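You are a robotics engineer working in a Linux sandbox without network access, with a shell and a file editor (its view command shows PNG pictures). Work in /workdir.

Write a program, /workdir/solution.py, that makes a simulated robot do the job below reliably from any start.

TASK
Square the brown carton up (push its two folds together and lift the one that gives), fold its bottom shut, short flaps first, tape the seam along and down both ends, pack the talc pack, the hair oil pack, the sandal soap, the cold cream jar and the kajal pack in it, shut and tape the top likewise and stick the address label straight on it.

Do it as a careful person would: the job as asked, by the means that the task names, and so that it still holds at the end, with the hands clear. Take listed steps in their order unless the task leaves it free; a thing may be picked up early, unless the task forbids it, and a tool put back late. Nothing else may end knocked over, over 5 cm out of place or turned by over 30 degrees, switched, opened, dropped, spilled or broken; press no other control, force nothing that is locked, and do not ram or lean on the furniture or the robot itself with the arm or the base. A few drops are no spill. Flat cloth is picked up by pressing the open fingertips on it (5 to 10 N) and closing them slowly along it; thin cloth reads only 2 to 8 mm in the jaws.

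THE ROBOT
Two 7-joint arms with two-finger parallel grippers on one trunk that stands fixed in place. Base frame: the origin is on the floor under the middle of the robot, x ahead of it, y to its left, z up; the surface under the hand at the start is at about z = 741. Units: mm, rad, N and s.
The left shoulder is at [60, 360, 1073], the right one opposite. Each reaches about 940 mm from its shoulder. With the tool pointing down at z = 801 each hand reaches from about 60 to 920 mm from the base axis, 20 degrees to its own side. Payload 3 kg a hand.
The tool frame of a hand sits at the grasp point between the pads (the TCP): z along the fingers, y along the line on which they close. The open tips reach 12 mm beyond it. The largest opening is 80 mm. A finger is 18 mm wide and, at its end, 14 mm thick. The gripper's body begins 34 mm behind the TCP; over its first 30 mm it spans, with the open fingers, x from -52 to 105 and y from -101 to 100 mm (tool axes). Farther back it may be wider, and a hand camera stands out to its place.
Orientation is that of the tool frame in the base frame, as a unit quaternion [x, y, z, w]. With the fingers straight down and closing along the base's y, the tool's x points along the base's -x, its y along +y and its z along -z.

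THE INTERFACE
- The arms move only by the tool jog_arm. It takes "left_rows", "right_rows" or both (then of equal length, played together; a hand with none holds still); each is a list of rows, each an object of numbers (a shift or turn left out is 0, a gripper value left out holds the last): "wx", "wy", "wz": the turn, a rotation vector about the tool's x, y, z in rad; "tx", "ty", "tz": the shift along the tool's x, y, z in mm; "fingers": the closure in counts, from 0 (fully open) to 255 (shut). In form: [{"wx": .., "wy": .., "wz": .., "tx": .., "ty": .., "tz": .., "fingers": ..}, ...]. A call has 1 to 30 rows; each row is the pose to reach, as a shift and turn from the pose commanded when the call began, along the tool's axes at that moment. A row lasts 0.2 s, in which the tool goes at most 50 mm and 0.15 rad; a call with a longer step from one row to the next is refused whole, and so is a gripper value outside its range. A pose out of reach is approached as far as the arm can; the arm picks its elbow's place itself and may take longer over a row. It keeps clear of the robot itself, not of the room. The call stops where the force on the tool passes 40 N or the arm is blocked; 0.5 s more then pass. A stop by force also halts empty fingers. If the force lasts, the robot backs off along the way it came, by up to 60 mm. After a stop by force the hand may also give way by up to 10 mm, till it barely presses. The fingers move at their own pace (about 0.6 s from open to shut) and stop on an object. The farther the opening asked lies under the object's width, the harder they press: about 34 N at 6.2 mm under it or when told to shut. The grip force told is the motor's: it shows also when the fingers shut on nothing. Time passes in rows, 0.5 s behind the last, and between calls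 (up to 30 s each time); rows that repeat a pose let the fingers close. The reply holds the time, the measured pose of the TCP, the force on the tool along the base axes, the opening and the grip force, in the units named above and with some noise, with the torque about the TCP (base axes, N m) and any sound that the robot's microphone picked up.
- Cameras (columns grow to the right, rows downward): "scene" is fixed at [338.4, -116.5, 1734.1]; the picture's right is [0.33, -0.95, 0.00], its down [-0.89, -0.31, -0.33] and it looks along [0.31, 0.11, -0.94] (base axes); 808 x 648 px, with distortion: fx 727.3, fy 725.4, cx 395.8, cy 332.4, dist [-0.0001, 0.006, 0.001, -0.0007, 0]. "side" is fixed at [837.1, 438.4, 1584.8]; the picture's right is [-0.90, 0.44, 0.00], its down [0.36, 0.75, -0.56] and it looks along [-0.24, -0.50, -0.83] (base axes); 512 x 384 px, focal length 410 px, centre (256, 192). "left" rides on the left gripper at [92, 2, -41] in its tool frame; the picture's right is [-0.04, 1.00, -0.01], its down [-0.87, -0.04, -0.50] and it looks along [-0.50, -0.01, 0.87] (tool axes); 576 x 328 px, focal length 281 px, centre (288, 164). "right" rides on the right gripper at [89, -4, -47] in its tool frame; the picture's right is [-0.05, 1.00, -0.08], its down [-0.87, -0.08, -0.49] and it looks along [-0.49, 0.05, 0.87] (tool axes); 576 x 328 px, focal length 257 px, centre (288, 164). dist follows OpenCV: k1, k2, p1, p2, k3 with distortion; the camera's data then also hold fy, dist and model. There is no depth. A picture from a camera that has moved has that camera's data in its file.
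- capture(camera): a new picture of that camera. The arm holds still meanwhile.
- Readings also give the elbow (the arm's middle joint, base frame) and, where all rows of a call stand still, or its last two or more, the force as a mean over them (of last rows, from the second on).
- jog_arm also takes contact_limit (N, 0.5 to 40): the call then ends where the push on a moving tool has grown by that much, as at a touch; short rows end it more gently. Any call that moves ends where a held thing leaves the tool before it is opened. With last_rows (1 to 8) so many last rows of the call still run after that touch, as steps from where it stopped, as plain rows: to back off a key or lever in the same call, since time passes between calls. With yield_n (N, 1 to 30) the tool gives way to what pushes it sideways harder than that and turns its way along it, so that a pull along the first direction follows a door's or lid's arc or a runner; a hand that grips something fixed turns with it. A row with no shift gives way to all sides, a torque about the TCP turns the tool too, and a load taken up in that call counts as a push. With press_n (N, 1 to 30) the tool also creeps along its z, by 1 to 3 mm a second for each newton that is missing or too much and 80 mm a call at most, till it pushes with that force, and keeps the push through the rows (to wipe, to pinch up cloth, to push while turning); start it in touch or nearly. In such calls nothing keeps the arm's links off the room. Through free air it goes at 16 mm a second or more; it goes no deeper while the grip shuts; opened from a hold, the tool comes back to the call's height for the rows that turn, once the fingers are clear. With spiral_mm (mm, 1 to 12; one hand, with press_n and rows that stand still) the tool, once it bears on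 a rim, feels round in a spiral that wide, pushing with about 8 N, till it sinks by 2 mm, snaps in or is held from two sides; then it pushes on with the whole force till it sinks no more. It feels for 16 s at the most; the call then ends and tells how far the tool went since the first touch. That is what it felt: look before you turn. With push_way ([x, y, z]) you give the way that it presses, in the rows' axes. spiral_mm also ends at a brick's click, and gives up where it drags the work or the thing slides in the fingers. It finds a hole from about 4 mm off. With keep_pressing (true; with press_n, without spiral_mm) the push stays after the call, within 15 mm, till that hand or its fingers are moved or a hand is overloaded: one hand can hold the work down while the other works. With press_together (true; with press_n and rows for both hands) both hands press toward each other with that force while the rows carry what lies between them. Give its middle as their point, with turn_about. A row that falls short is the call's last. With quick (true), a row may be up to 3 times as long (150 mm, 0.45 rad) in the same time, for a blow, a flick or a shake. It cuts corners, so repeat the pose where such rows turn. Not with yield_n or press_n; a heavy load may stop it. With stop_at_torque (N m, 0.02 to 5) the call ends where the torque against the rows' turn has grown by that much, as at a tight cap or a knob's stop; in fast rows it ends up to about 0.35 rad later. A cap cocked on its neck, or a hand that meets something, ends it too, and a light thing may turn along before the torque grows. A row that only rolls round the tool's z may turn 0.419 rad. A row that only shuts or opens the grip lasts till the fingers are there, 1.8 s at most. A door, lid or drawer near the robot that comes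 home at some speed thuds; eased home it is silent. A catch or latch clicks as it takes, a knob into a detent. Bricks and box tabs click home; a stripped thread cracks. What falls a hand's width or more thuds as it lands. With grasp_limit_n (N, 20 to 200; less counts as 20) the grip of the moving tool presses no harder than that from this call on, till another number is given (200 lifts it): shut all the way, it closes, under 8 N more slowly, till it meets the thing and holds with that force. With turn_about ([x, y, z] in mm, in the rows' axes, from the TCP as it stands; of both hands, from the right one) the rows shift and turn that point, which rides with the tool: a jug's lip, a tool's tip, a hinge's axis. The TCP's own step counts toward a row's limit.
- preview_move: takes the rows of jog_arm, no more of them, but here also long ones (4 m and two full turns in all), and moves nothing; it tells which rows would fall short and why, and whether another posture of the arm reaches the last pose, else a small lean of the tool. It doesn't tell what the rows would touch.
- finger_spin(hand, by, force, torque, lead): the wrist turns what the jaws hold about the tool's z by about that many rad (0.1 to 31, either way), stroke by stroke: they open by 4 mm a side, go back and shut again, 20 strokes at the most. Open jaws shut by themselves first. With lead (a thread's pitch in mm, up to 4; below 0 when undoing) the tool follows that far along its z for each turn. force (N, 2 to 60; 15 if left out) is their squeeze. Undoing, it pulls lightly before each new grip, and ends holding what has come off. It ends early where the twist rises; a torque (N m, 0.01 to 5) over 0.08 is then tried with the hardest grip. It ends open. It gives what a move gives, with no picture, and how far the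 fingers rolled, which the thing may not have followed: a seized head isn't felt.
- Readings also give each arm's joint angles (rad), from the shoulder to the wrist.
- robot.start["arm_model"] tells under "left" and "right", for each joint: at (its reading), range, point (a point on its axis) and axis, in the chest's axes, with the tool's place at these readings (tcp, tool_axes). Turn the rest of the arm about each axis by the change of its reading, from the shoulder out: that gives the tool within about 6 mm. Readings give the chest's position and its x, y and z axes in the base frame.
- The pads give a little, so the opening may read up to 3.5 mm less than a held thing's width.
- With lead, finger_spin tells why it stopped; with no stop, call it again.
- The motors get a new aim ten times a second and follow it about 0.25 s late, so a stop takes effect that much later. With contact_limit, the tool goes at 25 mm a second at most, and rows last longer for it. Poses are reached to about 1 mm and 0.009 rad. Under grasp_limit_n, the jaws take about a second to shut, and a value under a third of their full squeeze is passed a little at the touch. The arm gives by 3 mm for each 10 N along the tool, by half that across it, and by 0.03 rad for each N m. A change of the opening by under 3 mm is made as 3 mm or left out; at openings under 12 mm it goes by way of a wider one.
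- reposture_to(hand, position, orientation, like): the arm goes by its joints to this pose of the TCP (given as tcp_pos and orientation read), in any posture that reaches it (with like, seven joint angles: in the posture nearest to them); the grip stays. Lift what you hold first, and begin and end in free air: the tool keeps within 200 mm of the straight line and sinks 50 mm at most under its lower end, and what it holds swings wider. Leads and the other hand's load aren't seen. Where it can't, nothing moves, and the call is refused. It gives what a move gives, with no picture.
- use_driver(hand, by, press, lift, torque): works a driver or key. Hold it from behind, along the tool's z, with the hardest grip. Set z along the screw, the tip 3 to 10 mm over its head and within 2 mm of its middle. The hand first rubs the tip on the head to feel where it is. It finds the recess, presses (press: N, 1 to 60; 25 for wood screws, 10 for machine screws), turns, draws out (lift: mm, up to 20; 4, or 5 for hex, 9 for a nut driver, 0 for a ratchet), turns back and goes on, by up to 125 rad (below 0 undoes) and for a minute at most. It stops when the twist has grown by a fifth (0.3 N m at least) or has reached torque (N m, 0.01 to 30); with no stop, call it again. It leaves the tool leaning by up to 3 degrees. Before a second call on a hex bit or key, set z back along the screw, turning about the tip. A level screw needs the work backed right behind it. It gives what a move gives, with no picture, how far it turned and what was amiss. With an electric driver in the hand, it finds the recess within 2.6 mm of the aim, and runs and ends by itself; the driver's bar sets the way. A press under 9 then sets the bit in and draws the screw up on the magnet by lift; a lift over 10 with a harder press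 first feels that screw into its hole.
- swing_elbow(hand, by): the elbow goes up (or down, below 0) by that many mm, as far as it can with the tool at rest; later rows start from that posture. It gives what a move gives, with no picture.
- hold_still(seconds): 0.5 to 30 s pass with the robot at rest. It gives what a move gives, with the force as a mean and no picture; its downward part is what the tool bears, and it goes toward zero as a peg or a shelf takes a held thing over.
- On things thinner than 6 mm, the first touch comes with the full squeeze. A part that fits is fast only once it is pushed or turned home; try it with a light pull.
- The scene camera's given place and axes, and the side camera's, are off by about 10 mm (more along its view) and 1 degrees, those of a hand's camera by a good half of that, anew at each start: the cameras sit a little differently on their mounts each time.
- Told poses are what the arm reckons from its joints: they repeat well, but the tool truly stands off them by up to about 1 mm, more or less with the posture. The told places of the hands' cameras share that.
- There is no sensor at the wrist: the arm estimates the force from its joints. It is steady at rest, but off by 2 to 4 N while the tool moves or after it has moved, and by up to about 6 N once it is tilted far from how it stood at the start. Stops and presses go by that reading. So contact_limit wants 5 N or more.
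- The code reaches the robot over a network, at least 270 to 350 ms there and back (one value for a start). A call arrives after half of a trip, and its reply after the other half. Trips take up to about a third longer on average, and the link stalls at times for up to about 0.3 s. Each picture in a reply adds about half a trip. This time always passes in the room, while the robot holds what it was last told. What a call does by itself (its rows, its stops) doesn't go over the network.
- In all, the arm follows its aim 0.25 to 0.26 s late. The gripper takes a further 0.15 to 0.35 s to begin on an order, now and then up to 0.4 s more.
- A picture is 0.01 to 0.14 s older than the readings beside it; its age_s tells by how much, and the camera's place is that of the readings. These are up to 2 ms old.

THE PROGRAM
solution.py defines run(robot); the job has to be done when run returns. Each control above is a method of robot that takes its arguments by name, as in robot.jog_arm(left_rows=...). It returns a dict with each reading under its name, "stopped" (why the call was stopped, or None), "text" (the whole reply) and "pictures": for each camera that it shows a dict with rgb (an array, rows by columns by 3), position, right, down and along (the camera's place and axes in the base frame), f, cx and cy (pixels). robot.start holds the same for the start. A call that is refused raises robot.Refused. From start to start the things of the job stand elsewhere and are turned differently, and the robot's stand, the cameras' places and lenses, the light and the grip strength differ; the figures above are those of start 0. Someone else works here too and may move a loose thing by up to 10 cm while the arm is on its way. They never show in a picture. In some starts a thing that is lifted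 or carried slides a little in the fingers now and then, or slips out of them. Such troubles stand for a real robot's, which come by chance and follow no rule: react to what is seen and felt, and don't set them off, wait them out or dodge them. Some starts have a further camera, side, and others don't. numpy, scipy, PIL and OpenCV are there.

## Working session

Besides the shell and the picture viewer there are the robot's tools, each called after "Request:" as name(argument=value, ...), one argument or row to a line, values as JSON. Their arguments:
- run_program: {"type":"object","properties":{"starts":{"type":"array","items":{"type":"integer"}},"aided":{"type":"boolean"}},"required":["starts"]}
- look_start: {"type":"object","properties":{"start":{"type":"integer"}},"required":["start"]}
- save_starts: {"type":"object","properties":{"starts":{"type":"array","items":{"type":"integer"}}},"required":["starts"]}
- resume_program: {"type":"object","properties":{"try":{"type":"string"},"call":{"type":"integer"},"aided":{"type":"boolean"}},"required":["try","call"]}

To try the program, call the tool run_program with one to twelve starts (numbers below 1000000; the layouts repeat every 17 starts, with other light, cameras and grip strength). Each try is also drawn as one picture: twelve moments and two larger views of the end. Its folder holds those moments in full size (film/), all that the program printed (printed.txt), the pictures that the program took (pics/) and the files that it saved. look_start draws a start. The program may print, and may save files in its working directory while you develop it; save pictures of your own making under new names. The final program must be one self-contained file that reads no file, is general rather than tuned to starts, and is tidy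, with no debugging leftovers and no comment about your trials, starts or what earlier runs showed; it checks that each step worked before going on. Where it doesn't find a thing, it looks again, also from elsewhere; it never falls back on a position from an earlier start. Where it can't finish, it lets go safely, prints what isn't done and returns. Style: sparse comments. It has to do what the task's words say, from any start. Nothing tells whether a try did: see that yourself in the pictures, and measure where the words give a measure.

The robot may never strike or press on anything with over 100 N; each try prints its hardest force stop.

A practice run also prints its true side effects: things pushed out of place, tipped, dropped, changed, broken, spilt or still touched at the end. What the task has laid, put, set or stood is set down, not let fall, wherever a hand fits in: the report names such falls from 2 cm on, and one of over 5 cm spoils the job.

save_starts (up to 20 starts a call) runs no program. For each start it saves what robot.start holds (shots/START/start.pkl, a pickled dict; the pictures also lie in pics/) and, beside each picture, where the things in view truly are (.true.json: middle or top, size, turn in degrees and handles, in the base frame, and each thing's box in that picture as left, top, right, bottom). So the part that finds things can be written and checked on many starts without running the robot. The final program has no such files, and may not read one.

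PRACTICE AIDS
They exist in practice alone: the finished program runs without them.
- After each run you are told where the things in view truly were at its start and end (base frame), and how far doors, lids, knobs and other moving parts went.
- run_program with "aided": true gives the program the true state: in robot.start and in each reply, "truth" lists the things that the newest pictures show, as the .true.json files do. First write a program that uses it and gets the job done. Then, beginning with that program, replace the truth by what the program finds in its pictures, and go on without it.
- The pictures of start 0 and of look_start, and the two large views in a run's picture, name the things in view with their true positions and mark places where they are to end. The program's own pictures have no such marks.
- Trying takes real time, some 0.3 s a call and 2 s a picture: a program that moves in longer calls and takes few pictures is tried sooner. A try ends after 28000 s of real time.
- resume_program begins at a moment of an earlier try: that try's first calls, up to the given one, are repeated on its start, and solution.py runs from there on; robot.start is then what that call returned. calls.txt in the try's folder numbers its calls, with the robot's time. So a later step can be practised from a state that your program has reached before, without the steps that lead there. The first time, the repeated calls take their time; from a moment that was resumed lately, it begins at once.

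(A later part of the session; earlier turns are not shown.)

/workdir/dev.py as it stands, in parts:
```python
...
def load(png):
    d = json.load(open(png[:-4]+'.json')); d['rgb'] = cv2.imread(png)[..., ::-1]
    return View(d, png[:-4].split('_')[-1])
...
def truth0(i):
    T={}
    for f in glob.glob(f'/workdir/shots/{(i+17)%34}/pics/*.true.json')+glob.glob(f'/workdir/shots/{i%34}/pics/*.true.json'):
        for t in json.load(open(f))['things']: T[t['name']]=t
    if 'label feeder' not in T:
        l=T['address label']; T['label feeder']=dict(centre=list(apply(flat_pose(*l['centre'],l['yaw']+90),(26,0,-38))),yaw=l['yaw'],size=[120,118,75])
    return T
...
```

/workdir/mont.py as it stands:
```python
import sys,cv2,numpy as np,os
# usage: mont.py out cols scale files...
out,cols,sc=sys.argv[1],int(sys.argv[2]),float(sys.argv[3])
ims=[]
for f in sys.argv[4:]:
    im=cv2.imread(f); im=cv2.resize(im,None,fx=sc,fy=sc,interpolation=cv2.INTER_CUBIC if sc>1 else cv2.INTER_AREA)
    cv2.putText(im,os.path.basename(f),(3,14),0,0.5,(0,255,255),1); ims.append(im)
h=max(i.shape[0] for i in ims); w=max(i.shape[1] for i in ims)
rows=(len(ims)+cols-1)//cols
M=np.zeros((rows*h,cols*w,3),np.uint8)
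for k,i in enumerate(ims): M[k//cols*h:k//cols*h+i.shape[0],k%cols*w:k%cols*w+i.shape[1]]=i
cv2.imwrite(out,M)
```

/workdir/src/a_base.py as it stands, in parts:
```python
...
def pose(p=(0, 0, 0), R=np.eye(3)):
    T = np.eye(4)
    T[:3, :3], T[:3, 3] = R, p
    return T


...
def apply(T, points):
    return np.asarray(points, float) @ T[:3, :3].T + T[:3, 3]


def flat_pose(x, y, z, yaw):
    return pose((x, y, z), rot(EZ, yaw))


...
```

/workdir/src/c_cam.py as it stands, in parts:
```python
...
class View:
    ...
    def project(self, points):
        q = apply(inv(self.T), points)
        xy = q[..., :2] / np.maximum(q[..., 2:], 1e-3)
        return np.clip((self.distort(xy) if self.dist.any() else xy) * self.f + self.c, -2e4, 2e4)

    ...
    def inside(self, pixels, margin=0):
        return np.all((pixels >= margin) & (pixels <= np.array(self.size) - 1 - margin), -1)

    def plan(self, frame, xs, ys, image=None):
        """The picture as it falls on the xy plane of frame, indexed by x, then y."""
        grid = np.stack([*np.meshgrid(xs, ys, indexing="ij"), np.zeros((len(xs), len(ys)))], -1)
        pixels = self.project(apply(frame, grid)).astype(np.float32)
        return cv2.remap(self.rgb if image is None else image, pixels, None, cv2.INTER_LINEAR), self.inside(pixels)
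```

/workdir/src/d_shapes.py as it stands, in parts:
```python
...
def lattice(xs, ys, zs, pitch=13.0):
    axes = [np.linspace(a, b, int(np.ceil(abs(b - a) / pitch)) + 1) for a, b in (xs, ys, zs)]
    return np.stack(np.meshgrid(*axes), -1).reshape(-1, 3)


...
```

```bash
cd /workdir && cat dev.py solution.py exp/cal.py exp/cls.py
```

```text
import glob, time, pickle, os, json
for _f in sorted(glob.glob('/workdir/src/*.py')):
    exec(compile(open(_f).read(), _f, 'exec'))
np.set_printoptions(precision=1, suppress=True, linewidth=200)
STD = ('stops so far','taken','time_s','left_','right_','chest','left joints','right joints')
def extra(r):
    return ' | '.join(l for l in r['text'].split('\n') if not l.startswith(STD)).replace('the force on the tool changed by as much as was asked; the commanded pose now lies on the row\'s line, as far along as the tool got','touch')
class Log:
    """Prints a line for each call."""
    def __init__(s, robot, quiet=False):
        s.r = robot; s.start = robot.start;
        if 'arm_model' not in s.start: s.start = {**s.start, 'arm_model': pickle.load(open('/workdir/shots/0/start.pkl','rb'))['arm_model']}
        if 'left_tcp_pos' not in s.start: s.start = {**s.start, **robot.hold_still(seconds=0.5)}
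        s.Refused = robot.Refused; s.n = 0; s.T = {}; s.quiet = quiet; s.trace=None; s.frame=np.eye(4)
        s.note(robot.start)
    def note(s, r):
        s.seen = [t['name'] for t in r.get('truth') or []]
        for t in r.get('truth') or []: s.T[t['name']] = t
    def __getattr__(s, name):
        f = getattr(s.r, name)
        def g(**k):
            r = f(**k); s.n += 1; s.note(r)
            hs = [h for h in HANDS if h+'_rows' in k or k.get('hand') == h] or ([] if name == 'capture' else HANDS)
            if s.trace and name!='capture' and s.trace[0]<=s.n<=s.trace[1]: s.line(r)
            if s.quiet==2 or s.quiet and not extra(r): return r
            if name == 'preview_move': print(f'  [{s.n}] preview', r['text']); return r
            print(f"  [{s.n}] {r.get('time_s')} {name} {k.get('camera','')}", *[f"{h[0].upper()} {np.array(r[h+'_tcp_pos'])} F{np.array(r[h+'_force'])} w{r[h+'_grip_width']}" for h in hs], 'STOP' if r['stopped'] else '', extra(r), flush=True)
            return r
        return g
    def line(s, r):
        B,a,fl=true_box(s); Fi=inv(s.frame); f=lambda v:' '.join(f'{x:.0f}' for x in v)
        o=[f'[{s.n}]']+[f"{h[0].upper()} {f(apply(Fi,r[h+'_tcp_pos']))} F {f(Fi[:3,:3]@r[h+'_force'])} |" for h in HANDS]+[f'a={a:.0f}']
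        if B is not None: B=Fi@B; o+=[f(B[:3,3]),f'yaw{heading(B[:3,0]):.0f} xz{deg(np.arcsin(B[2,0])):.0f} zz{deg(np.arcsin(np.clip(B[2,2],-1,1))):.0f}']
        if s.__dict__.get('q'): o+=[' '.join(f'{x:.1f}' for x in r[s.q+'_joint angles'])]
        print(*o,' '.join(f'{k}{v}' for k,v in sorted(fl.items()) if abs(v)>1 and not (k[1]=='b' and v>87)),'STOP' if r['stopped'] else '',*re.findall(r"heard: (.*)", r["text"]),flush=True)
    def wall(s):
        for n in s.seen:
            if n.endswith('wall'): return 180-s.T[n]['now'] if 'back' in n else s.T[n]['now']
    def carton(s, *more):
        o = []
        for n in s.seen:
            t = s.T[n]
            if 'now' in t: o.append(f"{''.join(w[0] for w in n.split()[2:])}={t['now']:.0f}")
            elif n in ('brown carton',) or 'tape' in n or n in more: o.append(f"[{n} {t.get('centre', t.get('top'))} yaw {t.get('yaw')} tilt {t.get('tilt')} {t.get('handles','')}]")
        print('   truth:', *o)
def load(png):
    d = json.load(open(png[:-4]+'.json')); d['rgb'] = cv2.imread(png)[..., ::-1]
    return View(d, png[:-4].split('_')[-1])
def save(name, rgb): cv2.imwrite(name, np.ascontiguousarray(rgb[..., ::-1]))
def planimg(v, F, x0, x1, y0, y1, s=3, g=20):
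    """x to the right, y up"""
    im = np.ascontiguousarray(v.plan(F, np.arange(x0, x1, 1/s), np.arange(y1, y0, -1/s))[0].transpose(1,0,2))
    for x in range(int(np.ceil(x0/g))*g, int(x1), g):
        cv2.putText(im, str(x), (int((x-x0)*s)-8, 10), 0, 0.33, (255,255,0), 1)
        for y in range(int(np.ceil(y0/g))*g, int(y1), g):
            cv2.circle(im, (int((x-x0)*s), int((y1-y)*s)), 1, (0,255,255), -1)
    for y in range(int(np.ceil(y0/g))*g, int(y1), g): cv2.putText(im, str(y), (0, int((y1-y)*s)+4), 0, 0.33, (255,255,0), 1)
    return im
def mount(robot, A, h):
    return inv(pose(robot.start[h+'_tcp_pos'], Rotation.from_quat(robot.start[h+'_orientation']).as_matrix())) @ View(robot.start['pictures'][h]).T
def campose(Tc, at, d, up, dist):
    z = unit(d); dn = -unit(np.array(up)-z*(z@np.array(up)))
    return pose(np.array(at) - z*dist, np.column_stack([np.cross(dn,z),dn,z])) @ inv(Tc)

class Fake:
    Refused=ValueError
    def __init__(s,i): s.start=pickle.load(open(f'/workdir/shots/{i}/start.pkl','rb'))
def truth0(i):
    T={}
    for f in glob.glob(f'/workdir/shots/{(i+17)%34}/pics/*.true.json')+glob.glob(f'/workdir/shots/{i%34}/pics/*.true.json'):
        for t in json.load(open(f))['things']: T[t['name']]=t
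    if 'label feeder' not in T:
        l=T['address label']; T['label feeder']=dict(centre=list(apply(flat_pose(*l['centre'],l['yaw']+90),(26,0,-38))),yaw=l['yaw'],size=[120,118,75])
    return T
def postures(C, poses, n=60, seed=0):
    rng=np.random.default_rng(seed); out=[]
    for _ in range(n):
        q=rng.uniform(C.low*.7,C.high*.7); q[0]*=.6; q[2]*=.7
        q,m=C.solve(poses[0],q,60)
        if m>1: continue
        for k in range(8): q,m=C.solve(poses[0],q)
        qe,room=C.follow(q,poses)
        out.append((room,q,qe,C.forward(q)[1][3],C.forward(qe)[1][3]))
    return sorted(out,key=lambda o:-o[0])
def repo(A,h,poses):
    o=[o for o in postures(A.chain[h],poses,40) if min(o[3][2],o[4][2])>1090]
    q0=A.joints(h)
    o.sort(key=lambda o:-min(o[0],.4)+.03*np.abs(o[1]-q0).sum())
    T=poses[0]
    r=A.call('reposture_to',hand=h,position=T[:3,3].tolist(),orientation=Rotation.from_matrix(T[:3,:3]).as_quat().tolist(),like=o[0][1].tolist())
    A.cmd[h]=T
    print('   posture',round(o[0][0],2),o[0][1],'got',A.joints(h))
def repo(A,h,poses,zmin=1090,n=40):
    C=A.chain[h]
    o=[o for o in postures(C,poses,n) if min(o[3][2],o[4][2])>zmin]
    q0=A.joints(h)
    o.sort(key=lambda o:-min(o[0],.4)+.03*np.abs(o[1]-q0).sum())
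    goto_q(A,h,o[0][1],poses[0])
    print('   posture',round(o[0][0],2),o[0][1],'got',A.joints(h))
def goto_q(A,h,q1,T1,depth=0):
    C=A.chain[h]
    try:
        A.call('reposture_to',hand=h,position=T1[:3,3].tolist(),orientation=Rotation.from_matrix(T1[:3,:3]).as_quat().tolist(),like=q1.tolist())
        A.cmd[h]=T1
    except A.robot.Refused as e:
        print('   refused',depth,e)
        if depth>2: raise
        qm=(A.joints(h)+q1)/2
        Tm=C.forward(qm)[0]; print('   mid was at',Tm[:3,3])
        Tm[:3,3]=(A.cmd[h][:3,3]+T1[:3,3])/2+(0,0,40)
        qm,miss=C.solve(Tm,qm,40)
        goto_q(A,h,qm,C.forward(qm)[0],depth+1); goto_q(A,h,q1,T1,depth+1)
def true_box(robot):
    """Frame at the middle of the tube: x to the left wall, y front to back, z bottom to top; wall angle; flap angles."""
    T={n:robot.T[n] for n in robot.seen}; a=robot.wall()
    if a is None: a=getattr(robot,'_a',90) if '_a' in robot.__dict__ else 90
    robot.__dict__['_a']=a
    d=np.array([-np.cos(rad(a)),np.sin(rad(a)),0]); n=np.array([d[1],-d[0],0])
    C={'front':-75*d-2*EY,'back':75*d+2*EY,'left':110*EX+2*n,'right':-110*EX-2*n}
    N={'front':-EY,'back':EY,'left':n,'right':-n}
    P,Q,fl=[],[],{}
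    for w,c in C.items():
        t=T.get('brown carton' if w=='front' else f'brown carton {w} wall')
        if t: P.append(c);Q.append(t['centre'])
        for e,s in (('top',1),('bottom',-1)):
            t=T.get(f'brown carton {w} {e} flap')
            if t:
                p=c+s*EZ*(48 if w in('front','back') else 44); P+=[p,p+38*(s*EZ*np.cos(rad(t['now']))-N[w]*np.sin(rad(t['now'])))]; Q+=[t['pivot'],t['centre']]; fl[w[0]+e[0]]=round(t['now'])
    if len(P)<3: return None,a,fl
    P,Q=np.array(P),np.array(Q); R=Rotation.align_vectors(Q-Q.mean(0),P-P.mean(0))[0].as_matrix()
    return pose(Q.mean(0)-R@P.mean(0),R),a,fl
def say(robot,A,*w):
    B,a,fl=true_box(robot)
    print(*w,'L',A.force('left'),'R',A.force('right'),f'a={a:.0f}',*(() if B is None else (B[:3,3].round().astype(int),f'yaw{heading(B[:3,0]):.0f} xz{deg(np.arcsin(B[2,0])):.0f} zz{deg(np.arcsin(B[2,2])):.0f}')),' '.join(f'{k}{v}' for k,v in sorted(fl.items()) if v),flush=True)

class TrueEyes:
    """Stands in for the vision while the moves are worked out."""
    def __init__(s, arms): s.arms=arms; s.r=arms.robot; s.table=s.r.T['brown carton']['foot_top_z'][0] if 'brown carton' in s.r.T else None
    def stock(s,i):
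        T=truth0(i); s.goods={n:s.block(T[n]) for n in GOODS}
        s.fixed={'feeder':[s.block(T['label feeder']),Block(s.block(T['address label']).T,(80,118,77))]}
    def block(s,t): return Block(flat_pose(*t['centre'][:2],s.table,t['yaw']),t['size'])
    def on_table(s,P): return P[:,0].min()>570 and P[:,1].max()<300 and P[:,0].max()<900
    def good(s,name,hand):
        s.arms.call('capture',camera=hand); b=s.block(s.r.T[name]); was=s.goods[name]
        y=heading(was.T[:,0]); b.T=flat_pose(*b.T[:3,3],y if name==JAR else y+wrap(heading(b.T[:,0])-y,180))
        print('   good',name,hand,b.T[:2,3],round(heading(b.T[:,0])),s.r.n); s.goods[name]=b; return b
    def flat(s):
        A=s.arms
        if A.cmd['right'][2,3]<900: A.go({'right':shifted(A.cmd['right'],(0,0,230))})
        A.call('capture',camera='right')
        if 'brown carton' not in s.r.seen: A.call('capture',camera='side')
        t=s.r.T['brown carton']; F=flat_pose(*t['centre'][:2],s.table,t['yaw']+90)@pose((0,-75,0)); print('flat',F[:2,3],round(heading(F[:,0]))); return F
    def gun(s,near):
        A=s.arms
        A.bring('right',[pose((660,-600,s.table+320),DOWN)] if near is None else [pose((min(near[0,3]-70,700),near[1,3],s.table+320),DOWN)]); A.call('capture',camera='right')
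        if 'red tape gun' not in s.r.seen: print('gun not seen',s.r.seen); return near
        t=s.r.T['red tape gun']; print('gun',t['handles'][0],t['yaw']); return flat_pose(*t['handles'][0],t['yaw'])
    def box(s,near,*w):
        s.arms.call('capture',camera='scene'); B,a,fl=true_box(s.r)
        K=flat_pose(*B[:2,3],s.table,heading(near[:,0])+wrap(heading(B[:,0])-heading(near[:,1]),180)); o=inv(near)@K
        print(*w,f'[{s.r.n}] a={a:.0f} yaw {heading(K[:,0]):.0f} off',o[:2,3],round(heading(o[:,0]),1),*[f'{k}{v}' for k,v in sorted(fl.items()) if abs(v)>1 and not (k[1]=='b' and v>87)]); return K

def rooms(make, hands=HANDS, Ws=((635,-280,748),(680,-280,730)), w=8):
    A=Arms(Fake(0)); o=[]
    for h in hands:
        for W in Ws:
            way=make(flat_pose(*W,w)); way=[x[h] if isinstance(x,dict) else x for x in way]
            q,r=A.chain[h].posture([A.above(h,way[0])]+way,A.joints(h)); o.append(f'{h[0]}{r:.2f}(q7 {q[6]:.1f})')
    return ' '.join(o)
import sys; sys.path.insert(0,'/workdir')
from dev import *
def run(robot):
    robot = Log(robot, 2); A = Arms(robot)
    def at(x,y,head,lean): return flat_pose(x,y,A.high,head)@pose(R=rot(EY,-lean)@aim(-EZ,EX))
    t=time.time()
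    A.rest('right')
    for hand,looks in (('left',((640,220,0,30),(640,0,-10,30),(680,300,-90,55),(640,-60,-70,55),(600,150,180,0),(640,0,110,50))),
                       ('right',((640,-620,0,30),(640,-300,0,30),(640,-20,5,30),(620,-200,180,0),(680,-450,90,55),(640,-150,80,55)))):
        for l in looks:
            try: A.bring(hand,[at(*l)],80); A.call('capture',camera=hand); print(hand[0],robot.n,A.last['time_s'],end='; ')
            except Failed as e: print(e)
        A.rest(hand)
    print(round(time.time()-t))
import sys; sys.path.insert(0,'/workdir')
from dev import *
from itertools import combinations
def views_of(run): return [load(f) for f in sorted(glob.glob(run+'/pics/*.png')) if f[:-4].split('_')[-1] in HANDS]
def marks(v):
    g=cv2.cvtColor(v.rgb,cv2.COLOR_RGB2GRAY)
    g=cv2.convertScaleAbs(g,alpha=150/np.percentile(g,75))
    k,d=cv2.SIFT_create(contrastThreshold=0.02,enable_precise_upscale=True).detectAndCompute(g,None)
    return np.array([p.pt for p in k]),np.sqrt(d/d.sum(1,keepdims=True))
def meet(p,d,q,e):
    n=np.cross(d,e); s=np.linalg.norm(n,axis=-1); n/=s[:,None]
    a=np.sum(np.cross(q-p,e)*n,-1)/s; b=np.sum(np.cross(q-p,d)*n,-1)/s
    return p+a[:,None]*d, np.sum((q-p)*n,-1), np.hypot(a,b), s
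def calibrate(views,verbose=True):
    M=[marks(v) for v in views]; I,D=[],[]
    for i,j in combinations(range(len(views)),2):
        m=[(a.queryIdx,a.trainIdx) for a,b in cv2.BFMatcher().knnMatch(M[i][1],M[j][1],2) if a.distance<0.8*b.distance]
        if not m: continue
        m=np.array(m); d,e=views[i].rays(M[i][0][m[:,0]]),views[j].rays(M[j][0][m[:,1]])
        X,miss,r,s=meet(views[i].T[:3,3],d,views[j].T[:3,3],e)
        ok=(abs(miss)<35)&(abs(X[:,2]-840)<150)&(X[:,0]>450)&(X[:,0]<1300)&(s>0.1)
        if ok.sum()>=5:
            I+=[(i,j)]*ok.sum(); D+=list(np.stack([d[ok]@views[i].T[:3,:3],e[ok]@views[j].T[:3,:3]],1))
    I,D=np.array(I),np.array(D); sig=np.tile([5,5,5,.01,.01,.01],2)
    def fixes(x): return {h:pose(p[:3],Rotation.from_rotvec(p[3:]).as_matrix()) for h,p in zip(HANDS,(x*sig).reshape(2,6))}
    def res(x,keep):
        f=fixes(x); T=np.array([v.T@f[v.name] for v in views])[I[keep]]
        d=np.einsum('nkij,nkj->nki',T[...,:3,:3],D[keep])
        X,miss,r,s=meet(T[:,0,:3,3],d[:,0],T[:,1,:3,3],d[:,1])
        return np.r_[miss/r*270,0.3*x]
    x=np.zeros(12); keep=every=np.ones(len(I),bool)
    for sc in (4,1,0.5):
        o=least_squares(res,x,args=(keep,),loss='cauchy',f_scale=sc); x=o.x
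        keep=abs(res(x,every)[:-12])<4*sc
    if verbose:
        r=res(x,keep)[:-12]; nm=np.array([v.name[0] for v in views])
        print(len(I),keep.sum(),'median',np.median(abs(r)).round(2),{k:int((np.char.add(*np.sort(nm[I[keep]],1).T)==k).sum()) for k in('ll','lr','rr')})
        u=np.tile([1,1,1,57.3,57.3,57.3],2)
        with np.printoptions(precision=2): print(' x ',x*sig*u); print(' sd',0.4*np.sqrt(np.diag(np.linalg.inv(o.jac.T@o.jac)))*sig*u)
    return fixes(x)
if __name__=='__main__':
    for run in sorted(glob.glob('runs/073_*')):
        t=time.time(); V=views_of(run); calibrate(V); print(run,len(V),round(time.time()-t,1))
import sys; sys.path.insert(0,'/workdir'); sys.path.insert(0,'/workdir/exp')
from cal import *
def table_colour(views):
    p=np.log(np.vstack([im[ok] for im,ok in (v.plan(pose((0,0,741)),np.arange(620,900,4.),np.arange(-750,300,4.)) for v in views)])+4.)
    w=p[:,0]-p[:,2]
    return np.median(p[abs(w-np.percentile(w,35))<0.12],0)
TINT={'talc':(.35,.25),'red':(.86,.21),'oil':(-.41,-.25),'soap':(.14,-.85),'jar':(-.43,.74),'card':(.17,-.23)}
COL={'talc':(255,130,200),'red':(255,0,0),'oil':(0,200,0),'soap':(255,230,0),'jar':(0,80,255),'card':(150,90,40)}
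run=sys.argv[1]; V=views_of(run); tc={h:table_colour([v for v in V if v.name==h]) for h in HANDS}; out=[]
for k in eval(sys.argv[2]):
    v=V[k]; c=np.log(cv2.GaussianBlur(v.rgb.astype(np.float32),(0,0),0.7)+4)-tc[v.name]; uv=c[...,0]-c[...,1]+1j*(c[...,2]-c[...,1]); l=c.max(-1)
    im=np.full_like(v.rgb,128); im[l<-0.55]=0; im[(l>0.25)&(abs(uv)<.25)]=255
    for n in ('card','talc','red','oil','soap','jar'):
        q=uv/complex(*TINT[n]); im[q.real-1.0*abs(q.imag)>0.5]=COL[n]
    ch=np.dstack([128+uv.real*200,128+l*0,128+uv.imag*200]).clip(0,255).astype(np.uint8)
    out.append(np.hstack([v.rgb,im,ch]))
save('v/a.png',np.vstack(out))
```

```bash
cd /workdir && ls runs/073_start100 runs/073_start100/pics && python mont.py v/a.png 3 1 runs/073_start100/pics/0*_left.png runs/073_start100/pics/0*_right.png 2>&1 | tail -2
```

```text
runs/073_start100:
calls.txt
film
film.png
pics
printed.txt
solution.py

runs/073_start100/pics:
000_left.json
000_left.png
000_right.json
000_right.png
000_scene.json
000_scene.png
000_side.json
000_side.png
007_left.json
007_left.png
009_left.json
009_left.png
013_left.json
013_left.png
015_left.json
015_left.png
018_left.json
018_left.png
023_right.json
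023_right.png
025_right.json
025_right.png
028_right.json
028_right.png
032_right.json
032_right.png
034_right.json
034_right.png
037_right.json
037_right.png
```

View /workdir/v/a.png

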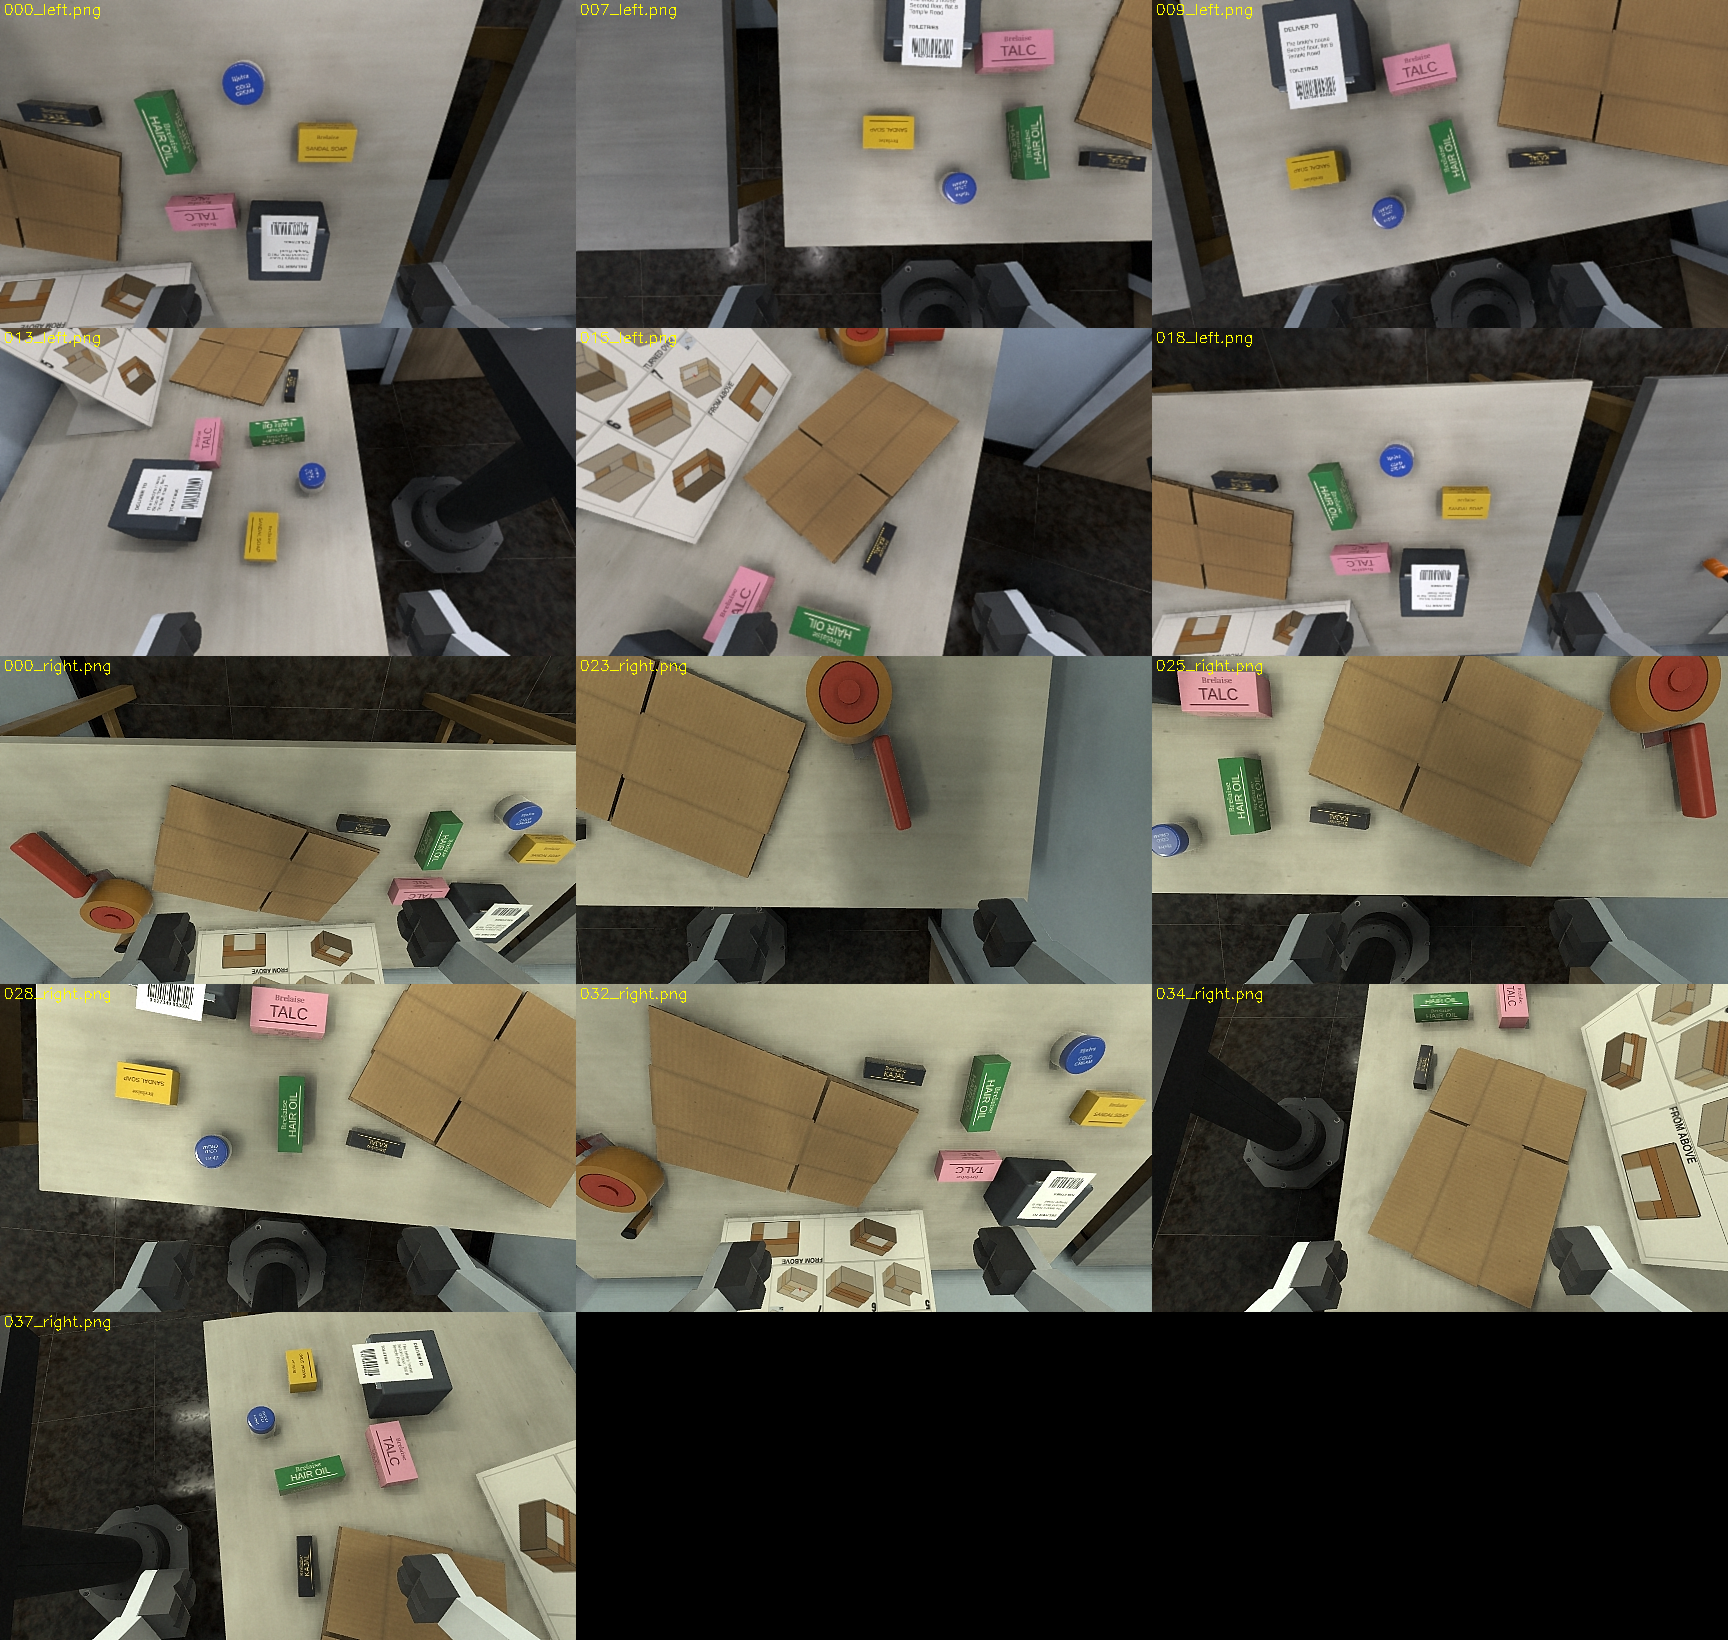

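View /workdir/runs/073_start100/pics/000_scene.png

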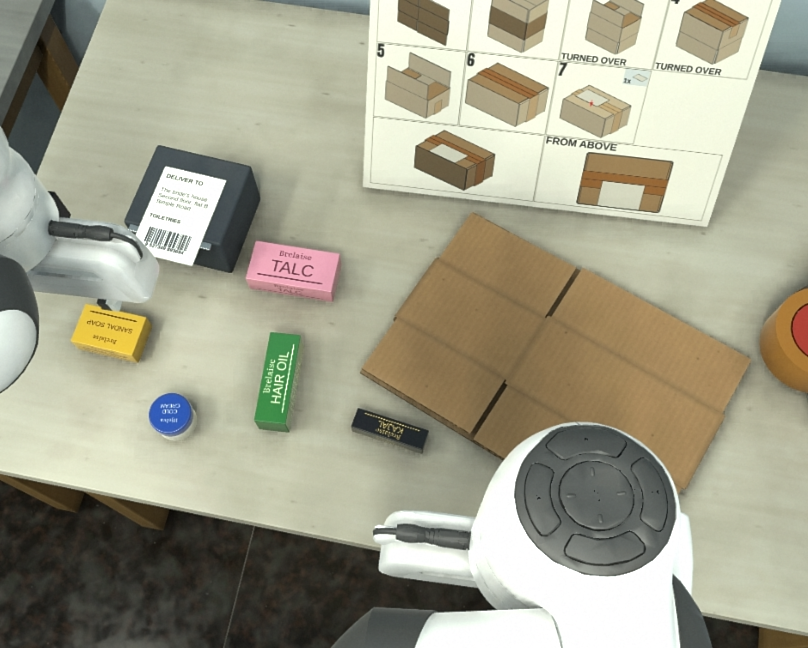

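```bash
cd /workdir && cat > exp/colstat.py <<'E'
import sys; sys.path.insert(0,'/workdir')
from dev import *
S={}
def samp(v,P):
    px=v.project(P); ok=v.inside(px,3)&((px[:,1]<235)|(v.size[0]!=576))
    if ok.mean()<.9: return None
    px=px[ok].round().astype(int); return np.median(np.log(v.rgb[px[:,1],px[:,0]]+8.),0)
for i in range(34):
    T=truth0(i); tz=T['brown carton']['foot_top_z'][0]
    for cam in HANDS:
        v=load(f'shots/{i}/pics/000_{cam}.png')
        im,ok=v.plan(pose((0,0,tz)),np.arange(600,880,4.),np.arange(-750,300,4.))
        p=np.log(im[ok]+8.); p=p[p.max(1)>np.log(70)]; w=p[:,0]-p[:,2]
        h,e=np.histogram(w,np.arange(-.3,.45,.02)); m=e[ndimage.gaussian_filter1d(h*1.,1).argmax()]+.01
        tc=np.median(p[abs(w-m)<.05],0); S.setdefault('table',[]).append(tc)
        o={}
        for n in GOODS+('address label',):
            t=T[n]; s=np.array(t['size'])*.3
            o[n]=apply(flat_pose(*t['centre'][:2],t['centre'][2]+t['size'][2]/2,t['yaw']),lattice((-s[0],s[0]),(-s[1],s[1]),(0,0),2))
        t=T['brown carton']; o['card']=apply(flat_pose(*t['centre'][:2],tz+13,t['yaw']+90),lattice((-80,80),(-100,60),(0,0),8))
        t=T['address label']; o['feeder']=apply(flat_pose(*t['centre'],t['yaw']+90),lattice((70,75),(-40,40),(0,0),2))
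        if 'red tape gun' in T:
            t=T['red tape gun']; G=flat_pose(*t['handles'][0],t['yaw'])
            o['red']=apply(G,lattice((115,150),(10,45),(26,26),2)); o['roll']=apply(G,[(133+45*cos(a),26+45*sin(a),24) for a in range(0,360,5)])
        for n,P in o.items():
            c=samp(v,P)
            if c is not None: S.setdefault(n,[]).append(c-tc)
np.set_printoptions(precision=2)
for n,c in S.items():
    c=np.array(c); z=c[:,0]-c[:,1]+1j*(c[:,2]-c[:,1]); pc=lambda a:np.percentile(a,(0,5,50,95,100))
    m=np.median(z.real)+1j*np.median(z.imag)
    print(f'{n[:8]:8}',len(c),f'{m:.2f}','hue',pc(deg(np.angle(z/m))).round(),'sat',pc(abs(z)),'l',pc(c.max(1)))
E
python exp/colstat.py
```

```text
table    68 0.03-0.12j hue [-74. -63.  -3.  46.  61.] sat [0.03 0.06 0.14 0.28 0.35] l [4.65 4.79 5.01 5.21 5.42]
talc pac 28 0.33+0.25j hue [-10.  -9.  -0.   6.  39.] sat [0.32 0.35 0.42 0.47 0.48] l [-0.03  0.07  0.24  0.45  0.69]
sandal s 40 0.17-0.81j hue [-16.  -8.  -0.   6.   8.] sat [0.49 0.58 0.83 1.02 1.16] l [0.05 0.11 0.25 0.46 0.48]
cold cre 32 -0.44+0.75j hue [-36. -11.  -0.  11.  15.] sat [0.1  0.56 0.86 1.07 1.13] l [-0.04  0.    0.14  0.28  0.69]
kajal pa 37 0.02+0.00j hue [-175.  -95.   -0.  135.  138.] sat [0.01 0.02 0.09 0.23 0.27] l [-1.24 -1.17 -0.85 -0.34 -0.14]
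card     26 0.15-0.20j hue [-99. -11.   0.  14.  23.] sat [0.01 0.19 0.25 0.31 0.31] l [-0.54 -0.45 -0.26 -0.06 -0.04]
hair oil 42 -0.38-0.28j hue [-32.  -5.   1.   6.   8.] sat [0.17 0.29 0.46 0.81 0.89] l [-0.53 -0.43 -0.16  0.07  0.23]
address  8 -0.04+0.10j hue [-13. -13.   3.  19.  24.] sat [0.08 0.08 0.11 0.12 0.12] l [0.35 0.37 0.41 0.57 0.61]
feeder   5 -0.12+0.19j hue [-12. -10.  -0.   7.   8.] sat [0.09 0.11 0.21 0.23 0.23] l [-0.68 -0.67 -0.52 -0.45 -0.44]
red      1 0.87+0.08j hue [0. 0. 0. 0. 0.] sat [0.88 0.88 0.88 0.88 0.88] l [-0.14 -0.14 -0.14 -0.14 -0.14]
roll     1 0.33-0.46j hue [-0. -0. -0. -0. -0.] sat [0.56 0.56 0.56 0.56 0.56] l [-0.13 -0.13 -0.13 -0.13 -0.13]
```

```bash
cd /workdir && python mont.py v/a.png 5 0.55 $(for i in $(seq 0 29); do echo shots/$i/pics/000_$([ $((i%2)) = 0 ] && echo left || echo right).png; done)
```

```text
(no output)
```

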